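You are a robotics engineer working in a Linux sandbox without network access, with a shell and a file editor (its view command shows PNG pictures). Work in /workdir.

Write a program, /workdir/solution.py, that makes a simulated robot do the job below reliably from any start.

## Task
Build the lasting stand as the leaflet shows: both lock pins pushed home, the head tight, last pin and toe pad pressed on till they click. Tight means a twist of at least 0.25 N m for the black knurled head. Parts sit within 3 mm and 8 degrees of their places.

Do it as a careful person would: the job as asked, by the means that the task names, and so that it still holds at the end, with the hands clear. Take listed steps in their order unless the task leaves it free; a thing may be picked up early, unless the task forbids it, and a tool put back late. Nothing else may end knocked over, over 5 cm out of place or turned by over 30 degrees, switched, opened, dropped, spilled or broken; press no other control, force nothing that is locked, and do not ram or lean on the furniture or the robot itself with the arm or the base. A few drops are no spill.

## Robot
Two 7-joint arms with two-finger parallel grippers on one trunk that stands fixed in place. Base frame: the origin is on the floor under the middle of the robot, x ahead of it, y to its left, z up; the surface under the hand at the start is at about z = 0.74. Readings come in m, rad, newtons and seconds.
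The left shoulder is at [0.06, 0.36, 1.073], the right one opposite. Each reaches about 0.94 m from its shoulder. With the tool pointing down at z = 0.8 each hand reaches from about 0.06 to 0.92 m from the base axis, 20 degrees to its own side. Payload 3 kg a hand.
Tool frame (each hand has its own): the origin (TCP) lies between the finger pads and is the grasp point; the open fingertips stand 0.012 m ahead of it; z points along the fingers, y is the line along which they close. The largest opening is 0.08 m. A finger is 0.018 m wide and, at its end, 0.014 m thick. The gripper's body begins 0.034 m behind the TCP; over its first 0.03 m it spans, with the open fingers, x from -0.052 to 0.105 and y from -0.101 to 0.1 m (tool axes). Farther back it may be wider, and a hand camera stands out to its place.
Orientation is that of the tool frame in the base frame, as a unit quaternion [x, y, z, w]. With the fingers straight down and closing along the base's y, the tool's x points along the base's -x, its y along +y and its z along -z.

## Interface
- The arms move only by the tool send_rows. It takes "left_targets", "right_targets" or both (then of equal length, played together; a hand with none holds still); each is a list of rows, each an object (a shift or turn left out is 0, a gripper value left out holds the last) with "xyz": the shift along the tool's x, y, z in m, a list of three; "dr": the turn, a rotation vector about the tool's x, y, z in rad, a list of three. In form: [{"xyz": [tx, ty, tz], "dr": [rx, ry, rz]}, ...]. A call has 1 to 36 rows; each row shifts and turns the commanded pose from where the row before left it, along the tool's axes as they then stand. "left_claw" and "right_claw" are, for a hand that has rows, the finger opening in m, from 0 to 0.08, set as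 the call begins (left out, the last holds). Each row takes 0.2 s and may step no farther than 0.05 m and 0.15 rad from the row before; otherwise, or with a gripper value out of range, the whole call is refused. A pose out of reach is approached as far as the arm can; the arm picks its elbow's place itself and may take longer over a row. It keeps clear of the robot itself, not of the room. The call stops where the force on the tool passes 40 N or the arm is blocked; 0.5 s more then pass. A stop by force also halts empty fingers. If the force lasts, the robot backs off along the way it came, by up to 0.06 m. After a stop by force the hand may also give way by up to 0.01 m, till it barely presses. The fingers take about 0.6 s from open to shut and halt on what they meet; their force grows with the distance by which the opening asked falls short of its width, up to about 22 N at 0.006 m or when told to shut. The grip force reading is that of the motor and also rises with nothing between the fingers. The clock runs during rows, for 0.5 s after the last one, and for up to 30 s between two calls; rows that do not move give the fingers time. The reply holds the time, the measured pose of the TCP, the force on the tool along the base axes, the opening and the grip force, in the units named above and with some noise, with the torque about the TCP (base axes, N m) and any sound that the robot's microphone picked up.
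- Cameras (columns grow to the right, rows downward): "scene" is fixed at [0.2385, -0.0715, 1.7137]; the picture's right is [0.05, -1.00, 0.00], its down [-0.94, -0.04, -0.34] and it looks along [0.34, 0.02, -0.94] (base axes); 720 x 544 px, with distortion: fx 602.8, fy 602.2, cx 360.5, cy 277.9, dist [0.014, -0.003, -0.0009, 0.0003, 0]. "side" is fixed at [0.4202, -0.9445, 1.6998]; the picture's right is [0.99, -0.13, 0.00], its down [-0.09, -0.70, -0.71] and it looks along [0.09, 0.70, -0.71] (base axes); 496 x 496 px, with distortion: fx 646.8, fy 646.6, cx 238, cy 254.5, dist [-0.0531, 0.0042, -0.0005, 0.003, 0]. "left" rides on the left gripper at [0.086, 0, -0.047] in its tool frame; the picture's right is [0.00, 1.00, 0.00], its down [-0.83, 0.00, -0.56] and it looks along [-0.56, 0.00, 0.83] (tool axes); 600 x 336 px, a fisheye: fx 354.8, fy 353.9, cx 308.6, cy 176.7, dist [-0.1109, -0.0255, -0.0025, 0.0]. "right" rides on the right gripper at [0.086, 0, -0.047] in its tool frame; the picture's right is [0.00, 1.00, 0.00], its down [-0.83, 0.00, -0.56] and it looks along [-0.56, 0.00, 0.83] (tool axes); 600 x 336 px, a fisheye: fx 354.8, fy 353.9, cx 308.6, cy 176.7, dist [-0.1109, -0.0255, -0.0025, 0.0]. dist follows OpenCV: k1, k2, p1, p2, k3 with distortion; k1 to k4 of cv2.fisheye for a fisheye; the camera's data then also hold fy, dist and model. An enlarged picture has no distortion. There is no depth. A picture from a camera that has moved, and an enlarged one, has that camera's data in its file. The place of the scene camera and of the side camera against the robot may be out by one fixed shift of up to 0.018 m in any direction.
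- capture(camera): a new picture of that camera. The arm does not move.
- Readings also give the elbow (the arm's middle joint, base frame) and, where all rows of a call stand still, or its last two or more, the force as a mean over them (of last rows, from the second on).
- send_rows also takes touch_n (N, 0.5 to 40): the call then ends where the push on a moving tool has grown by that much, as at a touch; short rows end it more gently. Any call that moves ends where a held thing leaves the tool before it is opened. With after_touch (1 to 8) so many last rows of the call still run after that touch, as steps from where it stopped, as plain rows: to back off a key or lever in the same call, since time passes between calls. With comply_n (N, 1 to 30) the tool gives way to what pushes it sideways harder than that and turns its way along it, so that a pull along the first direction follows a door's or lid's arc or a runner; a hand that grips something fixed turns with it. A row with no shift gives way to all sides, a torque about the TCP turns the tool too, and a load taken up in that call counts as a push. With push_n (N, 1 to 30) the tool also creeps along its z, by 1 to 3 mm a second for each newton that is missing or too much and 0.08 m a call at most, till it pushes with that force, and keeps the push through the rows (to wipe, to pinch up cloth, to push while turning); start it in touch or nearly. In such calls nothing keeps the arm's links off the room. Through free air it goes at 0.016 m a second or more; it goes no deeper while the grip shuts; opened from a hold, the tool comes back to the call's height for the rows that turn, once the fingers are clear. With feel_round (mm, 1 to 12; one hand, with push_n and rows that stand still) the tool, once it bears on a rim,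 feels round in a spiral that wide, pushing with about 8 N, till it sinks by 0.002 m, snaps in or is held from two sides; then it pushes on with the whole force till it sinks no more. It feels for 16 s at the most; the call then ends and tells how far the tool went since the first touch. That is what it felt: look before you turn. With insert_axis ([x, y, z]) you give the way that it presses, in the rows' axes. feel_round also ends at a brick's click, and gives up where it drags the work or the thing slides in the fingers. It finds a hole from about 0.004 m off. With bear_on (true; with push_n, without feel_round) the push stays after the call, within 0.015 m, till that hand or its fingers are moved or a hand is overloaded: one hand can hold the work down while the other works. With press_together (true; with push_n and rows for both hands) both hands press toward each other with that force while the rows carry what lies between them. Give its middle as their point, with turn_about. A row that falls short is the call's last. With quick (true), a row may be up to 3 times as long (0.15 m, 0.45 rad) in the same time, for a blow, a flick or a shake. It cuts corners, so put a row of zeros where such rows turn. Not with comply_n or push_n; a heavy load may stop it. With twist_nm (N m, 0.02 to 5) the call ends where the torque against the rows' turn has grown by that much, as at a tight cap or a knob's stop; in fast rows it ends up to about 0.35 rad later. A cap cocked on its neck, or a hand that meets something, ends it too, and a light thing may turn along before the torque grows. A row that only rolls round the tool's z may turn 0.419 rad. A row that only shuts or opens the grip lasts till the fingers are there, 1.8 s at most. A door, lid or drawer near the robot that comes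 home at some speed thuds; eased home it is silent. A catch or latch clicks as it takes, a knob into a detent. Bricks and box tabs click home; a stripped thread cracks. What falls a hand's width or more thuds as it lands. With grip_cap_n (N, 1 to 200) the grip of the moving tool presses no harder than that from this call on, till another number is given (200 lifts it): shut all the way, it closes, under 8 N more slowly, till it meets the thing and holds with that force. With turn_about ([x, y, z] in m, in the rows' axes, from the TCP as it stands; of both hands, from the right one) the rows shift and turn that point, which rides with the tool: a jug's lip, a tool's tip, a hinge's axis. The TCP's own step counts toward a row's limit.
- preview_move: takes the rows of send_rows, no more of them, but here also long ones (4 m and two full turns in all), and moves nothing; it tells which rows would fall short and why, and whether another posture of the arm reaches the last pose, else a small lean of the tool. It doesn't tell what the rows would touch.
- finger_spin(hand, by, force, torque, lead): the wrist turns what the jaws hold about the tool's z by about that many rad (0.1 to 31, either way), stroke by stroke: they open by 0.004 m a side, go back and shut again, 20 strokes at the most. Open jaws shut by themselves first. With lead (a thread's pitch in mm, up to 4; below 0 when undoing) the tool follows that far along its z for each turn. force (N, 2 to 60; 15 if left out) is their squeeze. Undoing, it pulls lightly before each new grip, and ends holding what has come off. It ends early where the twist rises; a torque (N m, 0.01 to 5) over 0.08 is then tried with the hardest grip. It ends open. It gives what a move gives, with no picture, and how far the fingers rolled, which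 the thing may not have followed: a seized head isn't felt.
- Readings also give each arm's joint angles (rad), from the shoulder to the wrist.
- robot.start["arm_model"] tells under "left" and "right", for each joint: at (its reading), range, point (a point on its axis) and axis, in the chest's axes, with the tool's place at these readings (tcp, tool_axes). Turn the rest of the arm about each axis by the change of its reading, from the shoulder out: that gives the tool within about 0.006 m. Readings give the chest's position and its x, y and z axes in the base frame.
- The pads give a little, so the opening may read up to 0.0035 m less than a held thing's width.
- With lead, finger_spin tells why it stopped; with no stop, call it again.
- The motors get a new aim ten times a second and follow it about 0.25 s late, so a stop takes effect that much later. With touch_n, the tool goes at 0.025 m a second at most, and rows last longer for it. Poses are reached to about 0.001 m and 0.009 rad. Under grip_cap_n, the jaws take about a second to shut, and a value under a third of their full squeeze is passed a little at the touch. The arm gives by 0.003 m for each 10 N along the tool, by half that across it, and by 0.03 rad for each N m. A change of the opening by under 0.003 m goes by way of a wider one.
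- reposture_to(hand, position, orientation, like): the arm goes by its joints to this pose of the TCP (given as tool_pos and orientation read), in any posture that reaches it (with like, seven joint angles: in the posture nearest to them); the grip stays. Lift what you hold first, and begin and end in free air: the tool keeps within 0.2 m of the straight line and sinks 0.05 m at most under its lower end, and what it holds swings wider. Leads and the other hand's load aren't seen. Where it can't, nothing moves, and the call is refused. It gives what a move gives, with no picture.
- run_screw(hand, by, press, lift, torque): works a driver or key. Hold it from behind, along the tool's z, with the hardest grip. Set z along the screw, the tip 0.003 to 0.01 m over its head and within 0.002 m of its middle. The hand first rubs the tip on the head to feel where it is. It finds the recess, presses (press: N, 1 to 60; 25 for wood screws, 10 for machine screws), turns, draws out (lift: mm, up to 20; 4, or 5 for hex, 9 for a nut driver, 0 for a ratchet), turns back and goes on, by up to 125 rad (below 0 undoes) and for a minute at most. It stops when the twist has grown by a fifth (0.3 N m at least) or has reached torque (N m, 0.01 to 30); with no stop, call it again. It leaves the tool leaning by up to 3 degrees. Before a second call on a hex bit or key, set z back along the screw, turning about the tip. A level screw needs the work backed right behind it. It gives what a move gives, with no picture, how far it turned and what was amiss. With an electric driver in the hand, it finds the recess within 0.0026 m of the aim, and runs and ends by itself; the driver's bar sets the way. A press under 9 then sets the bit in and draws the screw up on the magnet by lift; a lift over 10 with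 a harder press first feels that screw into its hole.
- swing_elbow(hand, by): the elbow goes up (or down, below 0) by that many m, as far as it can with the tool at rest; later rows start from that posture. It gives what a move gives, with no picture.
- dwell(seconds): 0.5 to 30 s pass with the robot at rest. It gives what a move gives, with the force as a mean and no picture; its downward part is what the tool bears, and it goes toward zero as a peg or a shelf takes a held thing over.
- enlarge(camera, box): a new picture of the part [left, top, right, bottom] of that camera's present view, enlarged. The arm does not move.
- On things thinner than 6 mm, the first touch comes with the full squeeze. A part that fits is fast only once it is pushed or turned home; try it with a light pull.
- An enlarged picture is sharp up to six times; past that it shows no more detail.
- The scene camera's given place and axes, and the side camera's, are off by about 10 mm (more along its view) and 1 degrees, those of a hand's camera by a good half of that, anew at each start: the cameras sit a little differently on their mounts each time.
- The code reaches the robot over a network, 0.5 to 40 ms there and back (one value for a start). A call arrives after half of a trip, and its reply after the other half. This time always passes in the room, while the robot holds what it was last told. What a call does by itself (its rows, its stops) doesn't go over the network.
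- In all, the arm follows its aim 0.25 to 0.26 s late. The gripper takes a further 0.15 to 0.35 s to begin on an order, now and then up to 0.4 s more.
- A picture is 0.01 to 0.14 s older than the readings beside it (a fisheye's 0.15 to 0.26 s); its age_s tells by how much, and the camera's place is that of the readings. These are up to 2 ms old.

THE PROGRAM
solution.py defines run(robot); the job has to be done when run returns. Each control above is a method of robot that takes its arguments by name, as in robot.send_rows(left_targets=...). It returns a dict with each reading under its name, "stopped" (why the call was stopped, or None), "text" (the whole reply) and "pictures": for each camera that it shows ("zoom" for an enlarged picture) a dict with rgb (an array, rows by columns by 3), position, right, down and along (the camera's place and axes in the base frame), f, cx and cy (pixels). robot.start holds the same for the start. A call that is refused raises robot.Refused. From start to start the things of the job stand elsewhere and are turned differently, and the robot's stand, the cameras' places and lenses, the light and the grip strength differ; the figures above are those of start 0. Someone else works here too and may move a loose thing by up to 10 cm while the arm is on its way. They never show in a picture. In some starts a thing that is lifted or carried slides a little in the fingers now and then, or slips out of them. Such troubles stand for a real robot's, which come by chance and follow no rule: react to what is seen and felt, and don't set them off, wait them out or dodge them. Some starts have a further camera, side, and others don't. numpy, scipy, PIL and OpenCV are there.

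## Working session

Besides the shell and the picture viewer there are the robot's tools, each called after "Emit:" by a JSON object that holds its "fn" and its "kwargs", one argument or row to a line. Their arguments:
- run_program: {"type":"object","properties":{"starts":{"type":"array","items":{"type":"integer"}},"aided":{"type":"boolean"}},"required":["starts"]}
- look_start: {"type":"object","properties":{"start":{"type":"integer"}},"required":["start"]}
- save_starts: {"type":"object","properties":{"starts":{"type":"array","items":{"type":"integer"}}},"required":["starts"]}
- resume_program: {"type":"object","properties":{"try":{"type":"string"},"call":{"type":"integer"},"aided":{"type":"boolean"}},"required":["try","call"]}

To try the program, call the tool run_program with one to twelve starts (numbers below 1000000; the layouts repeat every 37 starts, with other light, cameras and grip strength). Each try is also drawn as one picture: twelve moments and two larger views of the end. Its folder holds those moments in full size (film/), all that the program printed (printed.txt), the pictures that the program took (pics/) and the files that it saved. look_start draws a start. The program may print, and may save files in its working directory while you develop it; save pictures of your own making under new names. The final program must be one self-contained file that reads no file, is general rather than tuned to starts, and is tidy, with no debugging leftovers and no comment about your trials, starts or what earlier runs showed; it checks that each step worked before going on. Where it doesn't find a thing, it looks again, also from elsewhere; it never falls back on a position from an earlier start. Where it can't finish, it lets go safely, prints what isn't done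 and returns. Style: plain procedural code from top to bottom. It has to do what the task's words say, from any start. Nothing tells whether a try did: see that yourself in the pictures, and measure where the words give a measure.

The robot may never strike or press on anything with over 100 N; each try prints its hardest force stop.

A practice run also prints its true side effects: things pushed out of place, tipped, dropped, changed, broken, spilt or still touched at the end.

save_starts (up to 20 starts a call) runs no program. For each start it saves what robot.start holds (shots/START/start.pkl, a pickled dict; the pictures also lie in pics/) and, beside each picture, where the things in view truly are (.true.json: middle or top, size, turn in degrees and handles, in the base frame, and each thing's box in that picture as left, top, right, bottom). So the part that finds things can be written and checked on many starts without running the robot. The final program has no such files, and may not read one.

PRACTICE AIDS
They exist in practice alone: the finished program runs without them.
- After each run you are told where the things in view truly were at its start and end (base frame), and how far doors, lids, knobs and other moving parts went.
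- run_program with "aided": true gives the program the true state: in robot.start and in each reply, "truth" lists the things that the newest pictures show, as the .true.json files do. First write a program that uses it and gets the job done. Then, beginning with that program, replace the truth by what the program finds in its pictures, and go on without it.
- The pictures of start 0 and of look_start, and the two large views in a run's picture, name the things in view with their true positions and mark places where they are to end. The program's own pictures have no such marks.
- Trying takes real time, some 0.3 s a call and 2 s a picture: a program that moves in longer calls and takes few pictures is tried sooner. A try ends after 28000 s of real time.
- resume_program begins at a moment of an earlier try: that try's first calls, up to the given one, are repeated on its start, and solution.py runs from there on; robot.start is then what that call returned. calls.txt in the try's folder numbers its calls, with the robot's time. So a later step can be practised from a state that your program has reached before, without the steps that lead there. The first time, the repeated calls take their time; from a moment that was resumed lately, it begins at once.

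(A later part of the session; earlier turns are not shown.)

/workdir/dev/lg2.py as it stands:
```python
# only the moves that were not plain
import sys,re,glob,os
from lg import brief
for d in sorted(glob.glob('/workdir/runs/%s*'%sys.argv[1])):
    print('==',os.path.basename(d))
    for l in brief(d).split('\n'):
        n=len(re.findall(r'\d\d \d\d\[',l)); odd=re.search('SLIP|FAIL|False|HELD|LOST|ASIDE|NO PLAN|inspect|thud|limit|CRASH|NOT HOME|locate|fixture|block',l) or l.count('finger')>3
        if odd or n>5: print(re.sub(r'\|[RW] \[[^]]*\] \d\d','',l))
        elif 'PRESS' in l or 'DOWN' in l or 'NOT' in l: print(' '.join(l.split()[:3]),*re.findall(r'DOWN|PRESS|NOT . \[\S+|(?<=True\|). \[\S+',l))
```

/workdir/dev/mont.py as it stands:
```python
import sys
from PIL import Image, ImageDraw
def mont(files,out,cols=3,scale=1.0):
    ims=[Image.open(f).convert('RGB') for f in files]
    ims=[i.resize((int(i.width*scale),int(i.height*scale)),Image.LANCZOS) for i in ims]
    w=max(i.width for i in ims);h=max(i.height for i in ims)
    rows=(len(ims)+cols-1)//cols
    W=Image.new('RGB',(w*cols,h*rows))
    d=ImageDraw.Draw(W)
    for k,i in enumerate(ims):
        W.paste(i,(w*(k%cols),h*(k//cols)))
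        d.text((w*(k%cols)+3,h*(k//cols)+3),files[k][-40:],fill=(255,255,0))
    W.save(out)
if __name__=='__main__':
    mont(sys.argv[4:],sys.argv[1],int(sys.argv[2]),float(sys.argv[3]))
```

```bash
cd /workdir && python3 dev/mont.py /tmp/m1.png 2 0.7 runs/032_start129/v_0370_arm.jpg runs/032_start129/v_0373_arm.jpg runs/032_start129/v_0384_arm.jpg runs/032_start129/v_0432_arm.jpg runs/032_start129/v_0447_arm.jpg runs/032_start129/v_0466_arm.jpg; awk '$1>=360 && $1<=470' runs/032_start129/log.txt | cut -c1-220 | head -70
```

```text
  361   pick True 0.83 op 21.90 gf 19.50
  367   held sh 0.78 0.75 slid [ 1.3  0.1 -1. ] [-0.3 -0.  -0.5] off [51.8  1.2  0.8] F [ 0.4  0.2 -3.4]
  370   held sh 0.76 0.73 slid [ 0.1 -0.   0.1] [0.  0.1 0.1] off [22.8  0.3  0.1] F [ 0.1  0.1 -3.4]
  373      send_r l 3 stopped in row 8 (left hand) F [ 0.6 -0.7 -2.8] op 21.9 
  373   held sh 0.75 0.76 slid [ 0.  -0.  -0.6] [0.1 2.8 0.1] off [19.6  1.4  2.9] F [ 0.6 -0.7 -2.8]
  384      send_r l  stopped in row 6 (left hand): it sank and bears again, or is held from two sides; the commanded pose is now the measured one F [ 0.8  2.2 -1.5] op 21.9 
  384   held sh 0.91 0.70 slid [-3.2 -0.2  1.7] [ 0.3 37.9  0.3] off [26.4  0.8 41.4] F [ 0.8  2.2 -1.5]
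  384   SLIDE FAILED arm
  395      repost l  None F [-0.3  0.7 -0.3] op 37.9 
  399 locate arm [ -1 -57 103] z[-0.   0.9  0.5] 0.87
  399 locate arm [ -1 -57 103] z[-0.   0.9  0.5] 0.88
  399 PLAN arm left seat [ -0.  -34.2  17.7] w22 39>-20 [16. 16.]
  409      repost l  None F [0.3 0.9 0.5] op 37.9 
  416   pick True 0.82 op 22.00 gf 20.00
  421   held sh 0.92 0.80 slid [ 0.5  0.1 -0.9] [-0.1  2.6 -0. ] off [52.6  0.9  2.8] F [ 0.2  1.6 -3.8]
  428   held sh 0.92 0.79 slid [ 0.  -0.1  0.3] [0.  0.2 0. ] off [23.9  1.4  0.3] F [ 0.3  0.1 -2.9]
  430   held sh 0.92 0.81 slid [ 0.1  0.  -0.1] [ 0.1  0.1 -0. ] off [22.8  0.2  0.5] F [-0.5  0.1 -3.5]
  432      send_r l 3 stopped in row 9 (left hand) F [-0.2 -0.7 -2.8] op 22.0 
  432   held sh 0.88 0.81 slid [-0.7 -0.7  2.3] [-0.1 22.6  0. ] off [27.4  2.6 22.7] F [-0.2 -0.7 -2.8]
  437   held sh 0.92 0.80 slid [ 1.6  0.9 -1. ] [-0.1  1.2 -0.1] off [28.8  2.6  1.2] F [ 0.5  0.3 -3.6]
  443   held sh 0.93 0.80 slid [ 0.3  0.1 -0.1] [-0.1  0.2 -0. ] off [23.6  0.5  0.3] F [ 0.9 -0.2 -3.2]
  447      send_r l 4 stopped in row 16 (left hand F [ 0.7  0.7 -1.4] op 22.0 
  447   held sh 0.92 0.83 slid [-1.  -0.7  1.9] [ 0.2 -0.   0.1] off [4.5 0.8 0.7] F [ 0.7  0.7 -1.4]
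  448      send_r l 5 stopped in row 4 (left hand) F [-0.6  0.2 -3. ] op 22.0 
  448   held sh 0.92 0.83 slid [-0.3 -0.2  0.4] [ 0.1  0.1 -0.1] off [4.6 1.3 0.4] F [-0.6  0.2 -3. ]
  466      send_r l  None F [-4.2 -1.1  3.6] op 22.0 
  466   held sh 0.92 0.71 slid [ 1.7  0.9 -1.9] [-0.1  5.9  0.1] off [7.8 2.1 5.8] F [-4.2 -1.1  3.6]
  468      send_r l 6 stopped in row 4 (left hand) F [-0.4 -1.6 -0.3] op 22.0 
  468   held sh 0.92 0.81 slid [-0.7 -0.8  1.7] [ 0.   0.8 -0.1] off [7.6 0.3 3.4] F [-0.4 -1.6 -0.3]
  470      send_r l 7 stopped in row 4 (left hand) F [ 0.  -0.9  1. ] op 22.0 
  470   held sh 0.92 0.71 slid [-0.1 -0.1  0.8] [0.1 0.2 0.1] off [7.3 0.8 2.3] F [ 0.  -0.9  1. ]
```

View /tmp/m1.png

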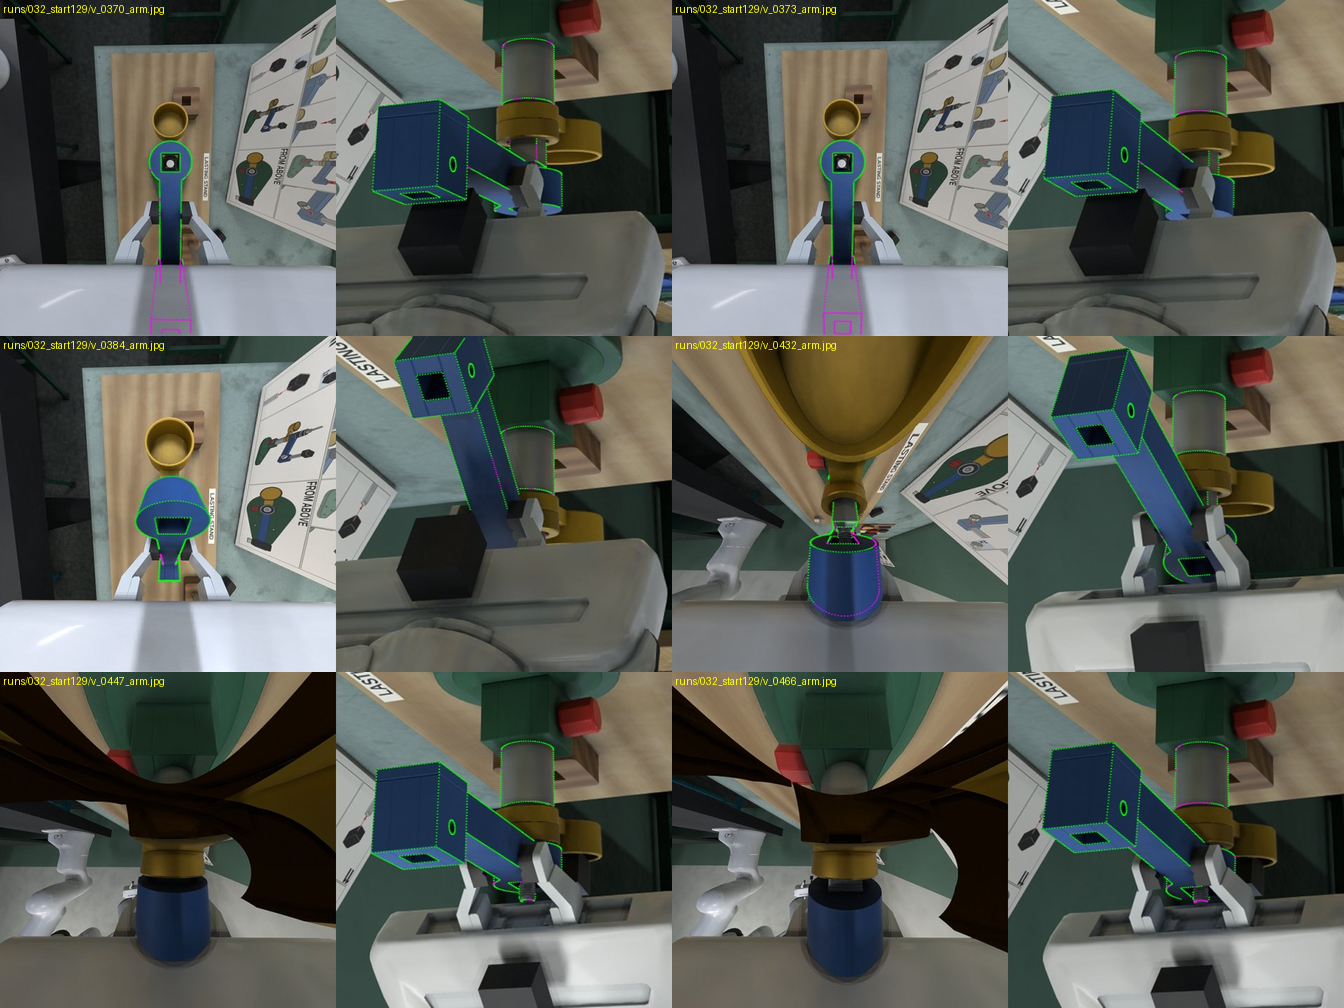

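```bash
cd /workdir/dev && sed -n 1,400p src/a_shapes.py | sed -n '/^def kit_shapes/,/^def gripper/p'; python3 lg2.py 032 | cut -c1-400 | grep -v "^508"
```

```text
def kit_shapes():
    """The things on the table. Each part goes into its place along its own -z."""
    plate = np.vstack([lathed((62, 0), (62, 11.5)), lathed((30, 0), (30, 11.5), at=(0, -120))])
    sheet = np.array([[x, y, z] for x, z in ((-96, 0), (55, 267), (56, 265), (-93, 0)) for y in (-210, 210)], float)
    return {
        "board": make_shape(
            [slab(300, 720, -14, 0, (-20, -45)), slab(50, 170, -1, 20, (65, -300), 6),
             slab(70, 70, -1, 25, (45, 165), 6)], [(square(24, 25, (45, 165)), Z)], 5, 20),
        "label": make_shape([slab(17, 151, -1, 0, (115.5, -45))], [], 6, 25),
        "tray": make_shape([slab(316, 267, 0, 14)], [], 6, 25),
        "leaflet": make_shape([sheet], [], 6, 25),
        "foot": make_shape(
            [squared((46, 22), (46, 62)), plate],
            [(square(22.8, 62), Z), cross_hole(4.5, -23, 0, 46), (circle(50.4, 12), Z)], 2, 8),
        "column": make_shape(
            [squared((19, 0), (22, 1.5), (22, 41)), lathed((17, 40), (17, 80)),
             squared((18, 79), (18, 119), (12, 122)), lathed((5, 121), (5, 136), (4, 138))],
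            [cross_hole(4.5, -11, 0, 24), cross_hole(4.5, 11, 0, 24)], folds=2),
        "red pin": lock_pin_shape(4, 33),
        "holder": make_shape(
            [lathed((20, 0), (20, 10)), slab(24, 40, 0, 10, (0, 30)), lathed((28, 0), (28, 22), at=(0, 66))],
            [(square(18.8, 10), Z), (circle(25, 22, (0, 66)), Z), (square(18.8, 0), -Z)]),
        "ring": make_shape([lathed((19.3, 0), (20, 0.7), (20, 11.3), (19.3, 12))],
                           [(circle(13.6, 12), Z), (circle(13.6, 0), -Z)], folds=12),
        "arm": make_shape(
            [lathed((21, 0), (21, 22)), slab(22, 140, 0, 22, (0, -75)), slab(34, 34, 0, 42, (0, -150))],
            [(square(18.7, 22), Z), (square(18.7, 0), -Z), (square(14.8, 42, (0, -150)), Z),
             cross_hole(3.5, -17, -150, 28)]),
        "head": make_shape(
            [lathed((18.8, 0), (18.8, 17)), lathed((18, 16), (18, 31), (17, 32))],
            [(circle(4.8, 32), Z), (circle(5.5, 0), -Z), (circle(18, 21), Z), (circle(18, 22), -Z)], folds=12),
        "last pin": make_shape([lathed((3, 0), (4, 1), (4, 10)), lathed((10, 9), (10, 21)),
                                lathed((5, 20), (5, 48), (3, 54))], skin_step=3, folds=12),
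        "post": make_shape([squared((11, 0), (14, 1.2), (14, 93.8), (11, 95))],
                           [cross_hole(3.5, -7, 0, 22), cross_hole(3.5, 7, 0, 22)], folds=2),
        "white pin": lock_pin_shape(3, 23),
        "pad": make_shape([np.vstack([slab(30, 56, 0, 17, corner=6), oblong(28, 54, 18, corner=5)])],
                          [(square(14.6, 0), -Z)], folds=2),
    }


def gripper_shapes():
== 032_start122
inspect ring 30 [-117 -306 12]|inspect head 24 [-117 -306 1]|
159 red pin DOWN
256 holder left [0 29.2 15] w24 5>4:pick False 05 op 39.80 gf 00|inspect holder 00 [-53 216 15]|
418 head right DOWN
788 white pin right [7.8 0 16.5] w22 30>30:83 90[36.9 3.2 2.1]|81 90[27 1.1 0.6]|80 89[26.2 0.5 0.4]|r 2.00 |73 90[0.5 0.3 0.3]|NO PLAN pad|NO PLAN pad|
== 032_start129
204 holder right DOWN
345 arm left [0 -53.8 21.5] w22 30>30:78 75[51.8 1.2 0.8]|76 73[22.8 0.3 0.1]|l 3 |75 76[19.6 1.4 2.9]|l sank|91 70[26.4 0.8 41.4]|SLIDE FAILED arm|
399 arm left [-0 -34.2 17.7] w22 39>-20:92 80[52.6 0.9 2.8]|92 79[23.9 1.4 0.3]|92 81[22.8 0.2 0.5]|l 3 |88 81[27.4 2.6 22.7]|92 80[28.8 2.6 1.2]|93 80[23.6 0.5 0.3]|l 4 |92 83[4.5 0.8 0.7]|l 5 |92 83[4.6 1.3 0.4]|l None|92 71[7.8 2.1 5.8]|l 6 |92 81[7.6 0.3 3.4]|l 7 |92 71[7.3 0.8 2.3]|l sank|93 78[8.9 1.4 3.1]|l 9 |93 74[9.1 1.7 2.2]|l None|93 76[13.8 0.8 10.4]|SLIDE FAILED arm|
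== 032_start136
204 holder left [-0 29.2 15] w24 6>5:l SLIP|travel False left [-41.6 100.8 -110.1] joints [0.1 0.6 0.1 1.9 0 0.7 1.3] dev [-0.2 0 0 0.3 -0 -0.3 -0.6]|inspect holder 18 [-37 136 75]|
392 head right DOWN
438 head left [0 -0 19] w37 1>0:85 67[19.5 0.3 1]|83 68[9.2 0.5 0.3]|l 4 |84 73[5.7 0.7 0.3]|l None|85 78[0.1 1.7 1.1]|finger l None op 55.8 19.20|finger l None op 55.8 15.71|finger l None op 55.5 12.57|finger l TIGHT op 57.4 37|HOME head [0.1 0.2 0.2] 84|
877 pad right NOT W [2.1
920 white pin PRESS W [1.1
== 032_start138
304 arm right DOWN
== 032_start141
377 head right DOWN
740 white pin left [0 9.8 18.9] w22 35>35:74 93[42.8 1.5 7.5]|78 93[26.4 0.9 0.4]|l 2.00 |76 92[18.3 0.5 0.1]|77 93[26.4 0.5 0.5]|l 2.10 |75 92[15.1 0.5 0.6]|l None thud|
788 white pin DOWN
830 white pin left [0 -7.8 16.5] w22 30>30:pick False 74 op 38.20 gf 10|
860 white pin left [-0 -7.8 16.5] w22 30>29:84 93[35.7 2 1.8]|81 92[26.1 0.4 0.6]|l 2.00 |HELD? sh 23 70[0.3 0.6 0.1]|SLIDE FAILED white pin|
== 032_start142
48 head left DOWN
385 head right NOT R [1.8
611 red pin PRESS R [0.9
744 white pin left [-6.9 0 17.8] w22 40>40:82 93[36.2 3.8 0.9]|83 93[26.9 0.4 0.3]|l 2.00 |81 93[15.2 0.1 0.2]|l None thud|
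795 white pin DOWN
844 white pin left [10.4 -0 18] w22 30>30:86 94[37.2 1.1 0.7]|86 93[25.3 0.2 0.2]|l 2.00 |84 92[14.4 0.6 0.2]|l None thud|
890 white pin DOWN
945 white pin DOWN
== 032_start144
355 head right [0 -0 19] w37 22>0:r SLIP thud|travel False right [-37.8 -155.5 1.7] joints [0 0.1 0.4 2.3 0.2 0.7 1.2] dev [-0.6 -0.3 0.4 0.5 0.1 -0.2 0.1]|inspect head 17 [-37 -155 193]|
722 white pin left [7.3 7.3 18] w22 30>31:85 92[37 0.8 0.8]|84 90[25.4 1.1 0.4]|84 91[26.7 0.6 0.3]|l 2.00 |84 90[20.5 0.9 0.4]|84 89[25.8 0 0.3]|l 2.10 |65 92[0.4 0.8 0.6]|
== 032_start146
298 arm left NOT R [2.3
358 red pin PRESS R [1.1
386 head right DOWN [-0 4.2 20.1] w37 16>15:pick False 83 op 52.90 gf 00|
414 head right DOWN [0 4.2 20.1] w37 17>15:pick False 81 op 53.10 gf 10|
440 head right DOWN
484 head right DOWN
846 white pin NOT W [13
892 white pin PRESS W [1
```

```bash
cd /workdir/dev && for r in 025 026 027 029 030 032; do python3 lg.py $r 2>/dev/null | grep -E "^[0-9]+ (arm|holder) (left|right) \[" | cut -c1-260; done
```

```text
242 holder left [0 29.2 15] w24 5>5:84 87[71.8 0.9 1.4]|84 80[45.1 1.5 0.4]|85 85[44.2 1 1]|l 3 |83 85[-0.4 0.4 0.5]|HOME holder [1.1 0.6 4.6] 82|
323 arm right [0 -1.6 16.8] w42 15>14:r SLIP|travel False right [-0.5 1.2 6.9] joints [0.4 0.6 0.3 1.5 -0.4 1.2 -0.7] dev [-0.3 0 0.4 -0 -0.2 0 0.1]|r None thud|inspect arm 18 [2 74 203]|
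357 arm left [0 -0.5 17] w42 -5>-4:37 76[52.4 15.2 12.2]|l 6 |39 77[55.1 1.7 11.6]|l 6 |38 77[71.3 9.3 11.2]|l 6 |50 76[73.1 10.7 11.4]|l 6 |46 75[68 24.6 9.7]|l 6 |47 73[69.6 24.7 8.4]|l 6 |45 72[70 21.6 8.6]|SLIDE FAILED arm|54 off|PUT ASIDE arm|
421 arm right [0 0.5 17] w42 -5>-5:HELD? sh 08 35[49.9 1.5 0.3]|SLIDE FAILED arm|87 off|r 3 |PUT ASIDE arm|
464 arm right [0 -40.5 17.4] w22 5>5:76 67[53.2 3.4 2]|76 78[39.7 1.1 0.8]|76 78[22.8 1.6 0.7]|76 78[23.3 1 0.6]|r 3 |76 75[21 1.5 1.1]|r sank|76 66[3 4.9 3.4]|r 6 |76 70[2.9 4.4 1.1]|r 6 |76 69[3.5 5.4 3.4]|r 6 |76 71[3.9 7.2 4.1]|r 6 |77 65[4.5 7.9 4.5]|r 6 
533 arm left [0 0.5 17] w42 5>13:90 30[51.7 4.3 10.4]|91 34[40.1 3.1 8]|91 31[40.4 1.4 2.6]|l 6 |91 29[36.8 1.5 1.4]|l 6 |90 37[34.8 4.9 2.7]|91 40[37 1.5 1.4]|l 6 |91 37[35.4 2.3 2.1]|SLIDE FAILED arm|61 off|l 3 |PUT ASIDE arm|
587 arm right [0 1.6 16.8] w42 -15>-19:38 53[52.2 27.2 25.5]|HELD? sh 13 45[40.5 0.2 0.2]|SLIDE FAILED arm|79 off|r 5 |r 3 |PUT ASIDE arm|
639 arm left [0 -41.7 15.8] w22 25>23:64 74[50.5 3.4 3.6]|65 76[39.6 1.1 1]|66 75[23.1 2.8 2.6]|65 74[22.5 1.3 1.1]|l 3 |65 71[18.2 0.7 0.7]|l sank|64 79[-0.1 0.5 0.9]|HOME arm [0.5 0.4 3.8] 80|
217 holder left [0 29.4 18] w24 -5>-5:90 86[70 2.6 4.6]|90 85[45.4 1 0.6]|l 3 |90 83[39 0.9 0.3]|l sank|89 86[0.4 0.6 1.2]|HOME holder [1.6 1.8 5.3] 84|
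300 arm left [0 2.1 16.6] w42 20>19:HELD? sh 24 57[50.1 1.2 0.5]|SLIDE FAILED arm|88 off|l 3 |PUT ASIDE arm|
352 arm right [0 0.5 17] w42 5>5:44 79[54.7 1.8 12.8]|r 6 |42 77[47.5 1.6 7.4]|r 6 |41 73[44.8 0.5 14.9]|r 6 |68 75[46.4 5.2 29.5]|r 6 |81 74[43.1 7.9 25.8]|r 6 |91 75[43.1 8.5 27.3]|r 6 |91 73[42.7 8 26.1]|SLIDE FAILED arm|93 off|r 3 |PUT ASIDE arm|
409 arm left [0 1 16.9] w42 -10>-10:93 81[50 2.6 7]|93 80[23.9 1.1 0.8]|93 79[22.7 0.8 0.6]|l 3 |92 72[1.5 0.3 0.1]|HOME arm [2.3 0.9 3] 80|
227 holder right [0 29.2 15] w24 6>5:r SLIP|travel False right [100.7 637.9 -258.2] joints [0.7 0.8 0.1 1.6 -0.2 0.6 -2.7] dev [1 1.2 0.3 -0.9 -0.8 -0.5 -0.7]|inspect arm 36 [-152 -23 21]|
250 holder right [0 29.2 15] w24 6>5:86 72[72.8 2.2 0.6]|83 74[45.6 1.1 0.5]|r 3 |80 75[0.2 0.3 1.7]|HOME holder [1.6 0.5 4.3] 88|R [1 1.2 2.7] 82|
364 arm left [0 -31.1 26.2] w22 -20>-20:89 74[49.4 3 0.8]|89 79[40.5 1.4 0.3]|89 76[23.5 1.1 0.3]|l 3 |89 70[0.8 0.6 0.2]|HOME arm [2.4 0.4 4.1] 94|R [1.1 1.3 3] 80|
193 holder right [0 29.2 15] w24 5>5:87 73[71.9 2.7 0.6]|85 78[45.3 1.4 0.7]|86 79[44.4 1.5 0.4]|86 78[45 0.9 0.3]|r 3 |83 78[0.6 1 0.4]|HOME holder [1.5 0.3 4.5] 88|R [1.1 1.1 2.6] 79|
283 arm right [0 -33.2 20.6] w22 20>20:89 75[49.5 2.4 0.5]|90 72[22.7 1.2 0.3]|90 74[23.2 0.4 0.3]|r 3 |89 73[18.2 0.5 1.1]|r sank|88 58[2.3 0.1 2.6]|r 5 |88 61[2.1 0.5 2.2]|r 6 |88 60[2.1 0.5 2.1]|r 7 |88 61[1.8 0.6 1.3]|HOME arm [2.4 0.3 4.1] 95|R [1.2 1.4 3
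179 holder right [0 29.2 15] w24 5>5:89 74[75.1 0.9 0.6]|85 82[44.6 1.4 0.4]|85 80[44.6 0.1 0.6]|r 3 |82 80[17.3 0.7 0.7]|r None|81 83[0.3 0.6 2.8]|HOME holder [1.4 0.5 4.7] 88|R [1.3 1.2 2.7] 80|
284 arm right [0 -53.8 21.5] w22 30>30 [7 16]:69 73[49 2.1 0.6]|68 73[21.9 1.5 0.3]|68 78[23.4 0.9 0.2]|r 3 |67 65[1.4 0.8 0.5]|HOME arm [2.3 0.5 4] 94|R [1.5 1.6 3.4] 82|
222 holder left [0 29.2 15] w24 5>5:89 75[73.7 0.7 0.7]|88 78[44.9 0.4 0.2]|l 3 |87 80[4.8 0.6 0.5]|l None|85 82[0.9 0.1 3]|HOME holder [1.5 0.6 4.5] 88|R [1.2 1.2 2.6] 81|
329 arm left [0 -37.5 17.4] w22 5>5:78 70[50.5 2.3 0.6]|77 76[23.7 0.4 0.3]|l 3 |78 67[0.7 0.1 1.7]|HOME arm [2.5 0.2 3.9] 94|R [1.1 0.8 2.4] 81|
191 holder right [0 29.2 15] w24 6>5:88 70[71.8 1.3 1]|87 78[45.3 0.7 0.2]|r 3 |84 77[9.9 0.5 0.4]|r sank|80 61[0.7 4.1 2.8]|HOME holder [1.8 3.3 5.5] 85|NOT R [2.5 7 2.4] 38|
322 arm left [0 -36 16] w22 -17>-10:91 74[50.7 1.4 0.5]|91 78[22.4 0.3 0.3]|l 3 |91 75[0.8 0.7 0.3]|HOME arm [2.2 0.2 3.9] 92|NOT R [2.1 1.6 3.4] 81|
307 holder left [0 29.4 18] w24 -5>-5:88 82[72.9 2.7 1.2]|87 78[44.2 0.1 0.6]|l 3 |88 77[39.2 0.2 0.7]|l sank|87 82[0.5 0.6 1.2]|HOME holder [1.7 0.3 4.7] 88|R [1 1.3 2.3] 82|
494 arm left [0 -37.5 17.4] w22 5>5:75 73[50 3 1.3]|76 74[22.1 1 0.1]|76 75[23.5 0.5 0.2]|l 3 |77 76[0.8 1.3 0.2]|HOME arm [2.5 0.3 4.1] 93|R [1.1 1.5 3.1] 82|
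256 holder right [0 29.2 15] w24 5>5:88 70[73.6 1 0.6]|86 78[44.4 0.4 0.6]|r 3 |85 77[0.8 0.7 1]|HOME holder [1.6 0.4 4.7] 89|R [1 1.2 2.3] 83|
381 arm right [0 -34.2 17.7] w22 20>20:93 77[49.6 1.4 0.8]|92 73[22.3 0.3 0.5]|r 3 |91 71[17.3 0.6 0.4]|r sank|91 63[1.6 1.3 1.3]|HOME arm [1.3 0.4 3.9] 82|R [0.8 1.4 2.9] 81|
214 holder left [0 29.2 15] w24 5>5:91 80[72.7 2 0.4]|90 84[45.3 0.4 0.3]|l 3 |87 85[0.4 0.5 0.2]|HOME holder [1.7 0.4 4.7] 89|R [0.9 1 1.9] 83|
309 arm left [0 -37.6 14.8] w22 10>10:75 74[48.4 2.1 0.6]|74 77[23.2 0.4 0.3]|l 3 |75 76[17.1 0.6 0.5]|l sank|75 82[0.8 0.9 0.4]|HOME arm [2.3 0.4 3.8] 95|R [1.1 1.4 2.8] 84|
311 holder left [0 29.2 15] w24 5>5:86 75[73.1 0.3 0.8]|90 82[44.8 0.7 0.4]|l 3 |89 81[38.5 0.4 0.3]|l None|86 87[0.6 0.6 1.6]|HOME holder [1.6 0.3 4.9] 89|R [1.6 1.1 2.6] 82|
439 arm left [0 -52.3 18.9] w22 30>30:74 78[49.2 0.5 0.6]|68 80[23.8 0.2 0.4]|l 3 |71 79[18.1 0.6 0.2]|l sank|69 73[3 1 3.5]|HOME arm [1.9 0.6 3.3] 95|R [1.6 1.2 2.8] 82|
245 holder left [0 29.2 15] w24 5>4:89 71[73.2 0.7 0.7]|87 78[44.7 0.5 0.5]|l 3 |89 79[38.5 0.5 0.5]|l None|85 80[0.7 1 2]|HOME holder [1.5 0.5 4.3] 87|R [1.1 0.9 2.2] 83|
363 arm right [0 -38.7 15.8] w22 25>25:76 77[52.3 1.3 0.6]|75 75[22.2 0.5 0.5]|r 3 |74 74[1.1 0.4 0.3]|HOME arm [2.4 0.2 4.1] 95|R [1.1 1.2 2.8] 82|
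194 holder left [0 29.2 15] w24 5>5:pick False 07|inspect holder 45 [-117 164 12]|
209 holder left [-0 29.2 15] w24 5>5:89 73[69.7 1.1 1.3]|88 78[46.2 0.1 0.6]|l 3 |87 81[0.5 1.2 0.4]|HOME holder [1.8 0.3 4.5] 89|R [1.2 1 2.4] 83|
316 arm left [0 -66.1 17.8] w22 10>10:82 74[50.5 4.2 0.5]|81 76[39.9 0.5 0.4]|80 77[23 0.5 0.5]|l 3 |81 70[17.2 0.8 0.4]|l sank|81 78[2.1 0.9 3.8]|HOME arm [2.1 0.3 3.7] 95|R [1.3 1.1 2.7] 83|NO PLAN head|
191 holder left [-0 29.2 15] w24 5>5:91 80[70.7 1.8 0.5]|90 83[44.5 0.4 0.2]|l 3 |87 83[0.7 0.8 0.3]|HOME holder [1.7 0.5 4.4] 88|R [1.7 1 2.4] 84|
283 arm left [0 -37.6 14.8] w22 10>10:73 74[50.7 1.8 1]|74 77[22.4 0.2 0.2]|l 3 |74 79[0.7 0.8 0.4]|HOME arm [2.3 0.4 3.8] 95|R [1.8 1.4 3.2] 83|
195 holder right [0 29.2 15] w24 20>5:86 78[73.1 1.3 0.6]|89 80[44.5 0.7 1]|r 3 |85 82[0.4 1.3 0.8]|HOME holder [1.6 0.4 4.5] 88|R [1.4 0.9 2.2] 82|
295 arm left [0 -52.3 18.9] w22 30>30:73 77[50.9 1.7 0.4]|69 78[23.6 0.3 0.3]|l 3 |70 77[18.4 0.8 0.3]|l sank|75 76[1.9 0.3 1.5]|HOME arm [2.4 0.1 3.9] 93|R [1.6 1.6 3.6] 81|
274 holder right [-0 29.2 15] w24 5>5:87 71[72.6 1.8 0.5]|85 78[45.2 0.4 0.8]|r 3 |81 82[-0.5 0.8 0.6]|HOME holder [0.7 0.3 4.6] 84|R [0.9 1.2 2.3] 83|
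362 arm left [0 -34.8 18.4] w22 -15>-15:89 75[49.7 1.1 0.2]|89 76[22.5 0.6 0.2]|l 3 |89 66[17.8 0.7 0.1]|l None|88 78[1.9 0.7 2]|HOME arm [2.4 0.6 3.9] 93|R [1.1 1.7 3.2] 82|
241 holder left [-0 27.8 19] w25 20>20:90 84[70.1 1.7 0.8]|89 84[44.1 0.7 3.3]|89 84[45.5 1 0.3]|l 3 |85 84[0.6 0.8 0.7]|HOME holder [1.7 0.4 4.3] 88|R [0.9 1.2 2.5] 82|
351 arm left [0 -37 23] w22 25>0:82 75[49.2 1.5 0.4]|81 77[22.1 0.5 0.4]|l 3 |82 66[0.1 0.3 0.9]|HOME arm [1 0.1 3.9] 95|R [1.1 1.2 3.2] 81|
215 holder left [-0 29.2 15] w24 5>5:89 74[71.4 1.2 0.7]|89 77[45.3 0.3 0.5]|l 3 |86 82[0.6 0.5 0.4]|HOME holder [1.6 0.6 4.6] 89|R [0.9 0.6 1.4] 82|
308 arm left [0 -37.3 14.4] w22 5>5:79 71[50.9 0.1 0.6]|77 76[23.7 0.7 0.5]|l 3 |77 80[16.3 0.5 0.3]|l None|78 73[1.2 1 1.3]|HOME arm [2.4 0.4 3.9] 95|R [1.1 1.1 2.8] 81|
256 holder left [0 29.2 15] w24 5>4:pick False 05 op 39.80 gf 00|inspect holder 00 [-53 216 15]|
274 holder left [-0 29.2 15] w24 5>4:85 79[73.4 1.6 0.8]|85 83[45.6 0.7 0.3]|l 3 |81 82[0.5 0.7 0.4]|HOME holder [1.6 0.5 4.7] 89|R [0.9 1.1 2.5] 83|
375 arm left [0 -37.5 17.4] w22 5>5:75 71[49.5 1.4 0.2]|76 75[23.3 0.6 0.3]|l 3 |76 77[0.6 1.3 0.5]|HOME arm [2.3 0.2 3.8] 94|R [1.1 1.3 3] 81|
253 holder right [0 29.2 15] w24 5>5:89 78[68.4 0.6 0.8]|87 81[45.3 0.3 0.3]|r 3 |85 81[0.4 0.8 0.7]|HOME holder [1.6 0.6 4.7] 88|R [1.2 1.4 2.9] 80|
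345 arm left [0 -53.8 21.5] w22 30>30:78 75[51.8 1.2 0.8]|76 73[22.8 0.3 0.1]|l 3 |75 76[19.6 1.4 2.9]|l sank|91 70[26.4 0.8 41.4]|SLIDE FAILED arm|
399 arm left [-0 -34.2 17.7] w22 39>-20:92 80[52.6 0.9 2.8]|92 79[23.9 1.4 0.3]|92 81[22.8 0.2 0.5]|l 3 |88 81[27.4 2.6 22.7]|92 80[28.8 2.6 1.2]|93 80[23.6 0.5 0.3]|l 4 |92 83[4.5 0.8 0.7]|l 5 |92 83[4.6 1.3 0.4]|l None|92 71[7.8 2.1 5.8]|l 6 |92 81[7.6 0.3 3
508 arm left [0 -36.5 16.5] w22 9>-5:89 70[12.6 0.7 13.9]|91 65[13.3 1.6 3]|l 3 |92 73[16.9 0.7 15.1]|92 62[18 1.3 1.1]|92 73[22 0.8 0.2]|l 4 |93 59[7.3 3.4 5.5]|86 60[9.9 3 3.7]|l 5 |92 74[8.2 0.5 7.6]|93 72[11.4 1.6 7]|l 6 |85 77[5.8 7.6 6.8]|l 6 |81 75[7.5 
204 holder left [-0 29.2 15] w24 6>5:l SLIP|travel False left [-41.6 100.8 -110.1] joints [0.1 0.6 0.1 1.9 0 0.7 1.3] dev [-0.2 0 0 0.3 -0 -0.3 -0.6]|inspect holder 18 [-37 136 75]|
234 holder left [-0 29.4 18] w24 5>5:89 76[75.1 1.4 0.6]|87 82[44.9 0.3 0.4]|l 3 |86 82[10.1 0.7 0.4]|l None|86 82[0.9 0.9 1.8]|HOME holder [1.6 0.5 4.7] 88|R [1.1 0.9 2.1] 83|
346 arm left [-0 -65.9 15.2] w22 15>15:77 78[50.5 0.7 0.6]|74 79[24.3 0.2 0.2]|l 3 |74 78[1.1 0.7 0.3]|HOME arm [2.5 0.2 4.1] 93|R [1.1 1.1 2.8] 83|
206 holder left [0 29.4 18] w24 -5>-5:91 82[72.3 1.2 0.9]|90 83[45.1 0.4 0.6]|l 3 |90 81[39 0.3 0.4]|l sank|90 82[0.4 0.9 1.3]|HOME holder [1.5 0.3 4.5] 89|R [0.8 0.6 1.7] 84|
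354 arm left [0 -36 16] w22 -10>-10:92 78[50 1.1 0.7]|92 76[24.6 0.7 0.3]|l 3 |92 77[0.9 0.4 0.6]|HOME arm [2.1 0.3 3.8] 94|R [0.9 1.3 2.8] 84|
211 holder right [0 29.2 15] w24 5>5:81 73[72 1.6 2.3]|82 77[45.5 0.8 0.9]|r 3 |82 75[39.1 0.6 0.4]|r sank|81 69[0.4 0.2 0.2]|HOME holder [1.6 0.3 4.2] 87|R [0.8 1.1 2.4] 78|
313 arm left [0 -53.8 21.5] w22 30>30:70 76[52.4 0.9 0.9]|67 74[23.4 0.4 0.4]|l 3 |66 70[17.4 0.3 0.3]|l sank|68 75[2.6 0.4 3.1]|HOME arm [1.5 0.3 2.5] 68|R [1 1.2 3.3] 80|
242 holder right [0 29.2 15] w24 6>5:90 76[72.2 2.5 1.2]|87 80[44.4 0 0.3]|r 3 |84 78[0.6 0.5 0.4]|HOME holder [1.5 0.4 4.3] 89|R [1.5 1.3 2.8] 81|
337 arm left [0 -38.1 23.4] w22 27>5:77 75[49.9 1.5 0.2]|78 76[22.6 0.3 0.2]|l 3 |77 75[0.7 0.7 0.2]|HOME arm [2.3 0.3 4.1] 94|R [1.6 1.7 3.5] 81|
213 holder right [-0 29.2 15] w24 5>5:79 68[72.6 1.5 4.2]|80 73[45.5 0.6 1.6]|r 3 |79 74[0.4 0.9 0.6]|HOME holder [1.6 0.4 4.4] 88|R [0.8 1.4 2.6] 80|
300 arm right [0 -38.7 15.8] w22 25>25:68 74[48.5 1.8 0.7]|66 75[23.8 0.6 0.5]|r 3 |65 64[17.5 0.7 0.3]|r sank|65 70[1.3 0.4 0.4]|HOME arm [2.2 0.2 4] 92|R [0.9 1.2 2.8] 82|
201 holder left [0 29.2 15] w24 5>5:89 75[70.5 1.5 0.5]|89 78[44.9 0.1 0.3]|l 3 |87 81[0.6 0.9 0.3]|HOME holder [1.7 0.3 4.6] 88|R [1.7 0.7 2] 83|
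298 arm left [0 -36 16] w22 -13>-10:93 75[52.2 1 4.7]|92 79[23.2 0.6 0.5]|l 3 |93 78[17.5 1.3 0.5]|l sank|88 73[1.7 2 1.9]|HOME arm [2.5 2.1 4.3] 95|NOT R [2.3 1.4 3.3] 83|
```

```bash
cd /workdir/dev && for r in 030 032; do python3 lg.py $r 2>/dev/null | grep -E "^==|^[0-9]+ white pin (left|right) " | cut -c1-330; done; cat src/b_arms.py | sed -n '/^def command/,$p'
```

```text
== 030_start118 
932 white pin right [7.8 0 16.5] w22 30>30:84 93[38.6 2.7 0.8]|84 93[27.2 0.2 0.1]|r 2.00 |75 92[0.3 0.2 1.4]|W [1.7 0.9 3.3] 82|R [1.7 1.1 2.9] 83|
== 030_start121 
1153 white pin right [8.8 0 21.6] w22 25>25:85 91[38.2 0.3 0.3]|80 91[26.7 2.1 0.8]|78 91[25.3 1.4 0.3]|82 90[25.8 0.3 0.8]|r 2.00 |70 92[6.1 1.4 1.7]|NOT W [6.5 1.1 4.8] 82|
1201 white pin left [7.4 0 17.2] w22 40>35:l 2 |PRESS True|W [1 1 3.5] 83|R [1.2 1.7 3.5] 83|
== 030_start123 
1471 white pin left [-10.4 -0 18] w22 30>31:85 91[37.6 0.4 1]|86 92[25.5 0.2 0.2]|l 2.00 |74 87[2.3 1 1.7]|NOT W [2.3 1.1 4] 80|
1521 white pin left [-2.7 0 19.3] w22 35>31:l 2 |PRESS True|W [1 0.9 3.7] 79|R [1 1.4 3.2] 80|
== 030_start126 
755 white pin left [0 7.8 16.5] w22 30>30:84 91[35.4 1.2 0.6]|84 87[26.4 0.4 0.5]|l 2.00 |57 92[0.4 0.4 1.4]|W [1.6 0.8 3.4] 77|R [1.3 1.6 3] 81|
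== 030_start137 inspect head 29 [-120 -306 4]|
702 white pin right [-7.3 7.3 18] w22 30>30:84 91[34.8 1 0.4]|83 91[25.8 0.9 0.6]|r 2.00 |73 89[6.2 0.4 0.9]|NOT W [6.1 1.2 4.9] 71|
745 white pin left [-1.9 1.9 19.3] w22 36>30:l 2 |PRESS True|W [1.1 1.2 3.8] 76|R [1.5 1.5 3.6] 81|
== 030_start145 
772 white pin left [0 -10.9 17.1] w22 25>25:83 92[36.8 0.6 0.7]|82 92[26.2 0.4 0.4]|l 2.00 |73 94[0.9 0.9 1.5]|W [1.1 1 3.3] 80|R [1.4 1.1 3.1] 79|
== 032_start122 inspect ring 30 [-117 -306 12]|inspect head 24 [-117 -306 1]|
788 white pin right [7.8 0 16.5] w22 30>30:83 90[36.9 3.2 2.1]|81 90[27 1.1 0.6]|80 89[26.2 0.5 0.4]|r 2.00 |73 90[0.5 0.3 0.3]|W [1.2 1 3.5] 79|R [1.4 1.5 3.3] 81|NO PLAN pad|NO PLAN pad|
== 032_start129 
== 032_start136 
829 white pin right [0 -7.8 16.5] w22 30>30:82 91[36.9 1 0.8]|79 90[25.9 0.1 0.5]|r 2.00 |77 90[21.5 1.2 0.6]|80 90[26.3 0.5 0.5]|r 2.10 |64 89[0.3 0.8 0.7]|W [1.9 1.2 4.2] 75|R [1.6 1.2 2.9] 83|
920 white pin left [0 -2.8 21.9] w22 51>45:l 2 |PRESS True|W [1.1 0.8 3.9] 76|
== 032_start138 
727 white pin right [10.4 -0 18] w22 28>30:85 92[36.4 1 0.5]|85 91[26.7 0.5 0.4]|r 2.00 |76 90[0.6 0.5 0.8]|W [1.1 0.7 3.2] 82|R [1.4 1.3 2.9] 81|
== 032_start141 
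740 white pin left [0 9.8 18.9] w22 35>35:74 93[42.8 1.5 7.5]|78 93[26.4 0.9 0.4]|l 2.00 |76 92[18.3 0.5 0.1]|77 93[26.4 0.5 0.5]|l 2.10 |75 92[15.1 0.5 0.6]|l None thud|
788 white pin left DOWN [0 -8 5.5] w22 -10>-10:80 off|l 3 |
830 white pin left [0 -7.8 16.5] w22 30>30:pick False 74 op 38.20 gf 10|
860 white pin left [-0 -7.8 16.5] w22 30>29:84 93[35.7 2 1.8]|81 92[26.1 0.4 0.6]|l 2.00 |HELD? sh 23 70[0.3 0.6 0.1]|SLIDE FAILED white pin|W [1.6 1.3 3.7] 79|R [1.4 1.7 3.6] 80|
== 032_start142 
744 white pin left [-6.9 0 17.8] w22 40>40:82 93[36.2 3.8 0.9]|83 93[26.9 0.4 0.3]|l 2.00 |81 93[15.2 0.1 0.2]|l None thud|
795 white pin left DOWN [7.4 0 4.8] w22 -15>-15:79 off|l 3 |
844 white pin left [10.4 -0 18] w22 30>30:86 94[37.2 1.1 0.7]|86 93[25.3 0.2 0.2]|l 2.00 |84 92[14.4 0.6 0.2]|l None thud|
890 white pin left DOWN [4.9 4.9 1] w22 55>-35:69 off|l 3 |
945 white pin left DOWN [2.1 2.1 12] w22 1>0:82 off|l 3 |
994 white pin left [5.5 5.5 16.5] w22 30>30:82 94[38.3 3.2 1.1]|83 93[26.2 1 0.5]|54 93[0.1 0.1 0.6]|W [1.1 0.8 3.2] 76|R [1.1 1.6 3.3] 81|
== 032_start144 
722 white pin left [7.3 7.3 18] w22 30>31:85 92[37 0.8 0.8]|84 90[25.4 1.1 0.4]|84 91[26.7 0.6 0.3]|l 2.00 |84 90[20.5 0.9 0.4]|84 89[25.8 0 0.3]|l 2.10 |65 92[0.4 0.8 0.6]|W [1.3 1.1 3.8] 75|R [1.2 1.3 2.9] 82|
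== 032_start146 
846 white pin right [0 -7.8 16.5] w22 30>30:81 92[35.4 1 0.6]|82 91[26.2 0.4 0.1]|r 2.00 |78 90[19.9 0.7 0.1]|81 90[26.2 0.7 0.6]|r 2.10 |67 90[12.4 0.6 0.5]|NOT W [13 1.4 10.8] 83|
892 white pin right [-5.5 -5.5 16.5] w22 41>30:r 2 |PRESS True|W [1 0.9 3.5] 80|R [1.5 1.7 3.6] 81|
def command(job, control, **arguments):
    reply = getattr(job.robot, control)(**arguments)
    job.reading.update(reply)
    job.overviews.clear()
    job.clicks += sum("snap" in line for line in reply["text"].splitlines() if "heard:" in line)
    return reply


def tool_pose(job, hand):
    return pose(1000 * np.array(job.reading[hand + "_tool_pos"]),
                Rotation.from_quat(job.reading[hand + "_orientation"]).as_matrix())


def opening(job, hand):
    return 1000 * job.reading[hand + "_opening"]


def joints_now(job, hand):
    return np.array([job.reading[hand + "_joint angles"]], float)


def read_arm(start, hand):
    model = start["arm_model"][hand]
    chest = pose(1000 * np.array(start["chest position"]), np.transpose(start["chest axes"]))
    return Record(at=np.array(model["at"]), limits=np.array(model["range"]),
                  points=moved(chest, 1000 * np.array(model["point"])),
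                  axes=unit(np.array(model["axis"]) @ chest[:3, :3].T),
                  tool=chest @ pose(1000 * np.array(model["tcp"]), np.transpose(model["tool_axes"])))


def forward(arm, joints):
    """For rows of joint angles: the tool's poses, a point of each joint's axis, and the axes."""
    turn, shift = np.tile(np.eye(3), (len(joints), 1, 1)), 0
    points, axes = [], []
    for point, axis, angle in zip(arm.points, arm.axes, (joints - arm.at).T[:, :, None, None]):
        points.append(turn @ point + shift)
        axes.append(turn @ axis)
        cross = np.cross(np.eye(3), axis)
        turn = turn @ (np.eye(3) + np.sin(angle) * cross + (1 - np.cos(angle)) * (cross @ cross))
        shift = points[-1] - turn @ point
    return pose(shift, turn) @ arm.tool, np.stack(points, 1), np.stack(axes, 1)


def bearing(arm, tools):
    return np.arctan2(tools[..., 1, 3] - arm.points[0, 1], tools[..., 0, 3] - arm.points[0, 0])


def joint_room(arm, joints):
    return np.minimum(joints - arm.limits[:, 0], arm.limits[:, 1] - joints).min(1)


def solve_arm(arm, goals):
    """Joint angles for tool poses, with the upper arm and the forearm rolled as little as can be,
    and how strained each posture is (inf: out of reach)."""
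    joints = np.tile([0, 0.3, 0, 1.9, 0, 1.0, 0], (len(goals), 1))
    joints[:, 0] = bearing(arm, goals) * arm.axes[0, 2]
    for stiffness in np.outer(np.geomspace(0.3, 4e-4, 12), [0, 0, 1, 0, 1, 0]):
        tools, points, axes = forward(arm, joints)
        pointing = tools[:, :3, 2]
        error = np.c_[(goals - tools)[:, :3, 3] / 300, goals[:, :3, 2] - pointing]
        slopes = np.concatenate([np.cross(axes, tools[:, None, :3, 3] - points) / 300,
                                 np.cross(axes, pointing[:, None])], 2)[:, :6]
        step = np.linalg.solve(slopes @ slopes.transpose(0, 2, 1) + np.diag(stiffness + 1e-3),
                               slopes @ error[..., None] - (stiffness * joints[:, :6])[..., None])[..., 0]
        joints[:, :6] += step / np.maximum(1, np.abs(step).max(1, keepdims=True) / 0.5)
    tools, _, axes = forward(arm, joints)
    roll = np.arctan2(np.sum(np.cross(tools[:, :3, 0], goals[:, :3, 0]) * axes[:, 6], 1),
                      np.sum(tools[:, :3, 0] * goals[:, :3, 0], 1))
    joints[:, 6] = (roll - arm.limits[6].mean() + np.pi) % (2 * np.pi) - np.pi + arm.limits[6].mean()
    room, elbow = joint_room(arm, joints), joints[:, 3]
    strain = np.maximum([0.6 - room, 1.1 - elbow, np.hypot(joints[:, 2], joints[:, 4]) - 0.7], 0).T @ (5, 4, 2)
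    reached = norm((goals - tools)[:, :3, 3], axis=1) + 100 * norm((goals - tools)[:, :3, 2], axis=1) < 2
    return joints, np.where(reached & (room > 0.16) & (elbow > 0.64), strain, np.inf)


def arm_balls(arm, joints):
    """Centres of balls, 75 mm in radius, that cover an arm from the shoulder to the flange."""
    tools, points, _ = forward(arm, joints)
    chain = [points[:, 0], points[:, 3], points[:, 4], moved(tools, -230 * Z), moved(tools, -150 * Z)]
    links = [np.linspace(a, b, count, axis=1) for a, b, count in zip(chain, chain[1:], (4, 6, 1, 2))]
    return np.concatenate(links, 1)


# ---------------------------------------------------------------- moving

def send(job, hand, poses, rests=0, claw=None, **options):
    """One call that takes the tool from the first of these poses through the others."""
    steps = [twist_of(inv(a) @ b) for a, b in zip(poses, poses[1:])]
    rows = [{"xyz": (step[:3] / 1000).tolist(), "dr": step[3:].tolist()} for step in steps]
    if claw is not None:
        options[hand + "_claw"] = float(np.clip(claw, 0, 80)) / 1000
    return command(job, "send_rows", **{hand + "_targets": rows + [{}] * rests}, **options)


def paced(path, pace):
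    """Runs of poses along a path, at most pace apart; each run is one call that eases in and out."""
    path = np.array(path)
    spans = np.maximum(norm(np.diff(path[:, :3, 3], axis=0), axis=1) / pace,
                       turn_between(path[:-1], path[1:]) / min(8, pace))
    marks = np.r_[0, np.cumsum(spans + 1e-6)]
    turns = Slerp(marks, Rotation.from_matrix(path[:, :3, :3]))
    ends = np.linspace(0, marks[-1], int(marks[-1] // 31) + 2)
    for begin, end in zip(ends, ends[1:]):
        count = int(np.ceil(end - begin + min(2, 2 * (end - begin))))
        speeds = np.minimum(np.minimum(np.arange(count) + 1, count - np.arange(count)), 3)
        stops = np.minimum(begin + (end - begin) * np.r_[0, np.cumsum(speeds)] / speeds.sum(), marks[-1])
        yield pose(np.transpose([np.interp(stops, marks, path[:, k, 3]) for k in range(3)]), turns(stops).as_matrix())


def glide(job, hand, path, pace=25, **options):
    """Moves from where the tool is along a path, as far as nothing stops it."""
    for poses in paced([tool_pose(job, hand), *path], pace):
        reply = send(job, hand, poses, **options)
        options.pop("claw", None)
        if reply["stopped"]:
            break
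    return reply


def set_claw(job, hand, width):
    return send(job, hand, [], rests=6, claw=width)


def straighten(job, hand, goal):
    """In free air, brings an arm whose joints have wandered back into its plain posture, at a goal close by."""
    plain = solve_arm(job.arms[hand], goal[None])[0]
    if np.abs(joints_now(job, hand) - plain).max() > 0.5:
        with suppress(job.robot.Refused):
            command(job, "reposture_to", hand=hand, position=(goal[:3, 3] / 1000).tolist(),
                    orientation=Rotation.from_matrix(goal[:3, :3]).as_quat().tolist(), like=plain[0].tolist())


def sweep(job, hand, goal):
    """Poses on the straight way to a goal, rolling the way round that the wrist's range allows."""
    arm, ends = job.arms[hand], np.array([tool_pose(job, hand), goal])
    upright = inv(swing(-Z, ends[:, :3, 2])) @ ends @ DOWN
    first, last = np.arctan2(upright[:, 1, 0], upright[:, 0, 0])
    wrist_turn = solve_arm(arm, ends[1:])[0][0, 6] - joints_now(job, hand)[0, 6]
    expected = np.diff(bearing(arm, ends))[0] - wrist_turn * (arm.axes[6] @ arm.tool[:3, 2])
    last += 2 * np.pi * np.round((first + expected - last) / (2 * np.pi))
    between = np.linspace(*ends, 50)
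    return (pose(between[:, :3, 3]) @ swing(-Z, unit(between[:, :3, 2]))
            @ about(Z, np.degrees(np.linspace(first, last, 50))) @ DOWN)


def watch_pose(job, hand):
    """Where a hand waits: beside the board, with its camera on the stand."""
    board = job.things["board"]
    stand = WORK_PLACE if board.pose is None else board.pose[:3, 3]
    place = np.array([440, stand[1] + 500 * np.sign(job.arms[hand].points[0, 1]), BOARD + 300])
    heading = np.degrees(np.arctan2(*(stand - place)[1::-1]))
    return pose(place) @ about(Z, heading) @ about(Y, -32) @ DOWN


def calibration_poses(job, hand):
    """Poses well above the parts from which a hand's camera sees the foot from three sides."""
    socket, shoulder = job.things["foot"].pose[:3, 3], job.arms[hand].points[0]
    heading = np.degrees(bearing(job.arms[hand], pose(socket)))
    for side in np.array([-80, 0, 80]) * np.sign(shoulder[1]):
        tool = pose(socket) @ about(Z, heading + side) @ pose((-70, 0, 215)) @ DOWN
        out = (tool[:3, 3] - shoulder) * (1, 1, 0)
        yield pose(-unit(out) * max(norm(out) - 750, 0)) @ tool
```

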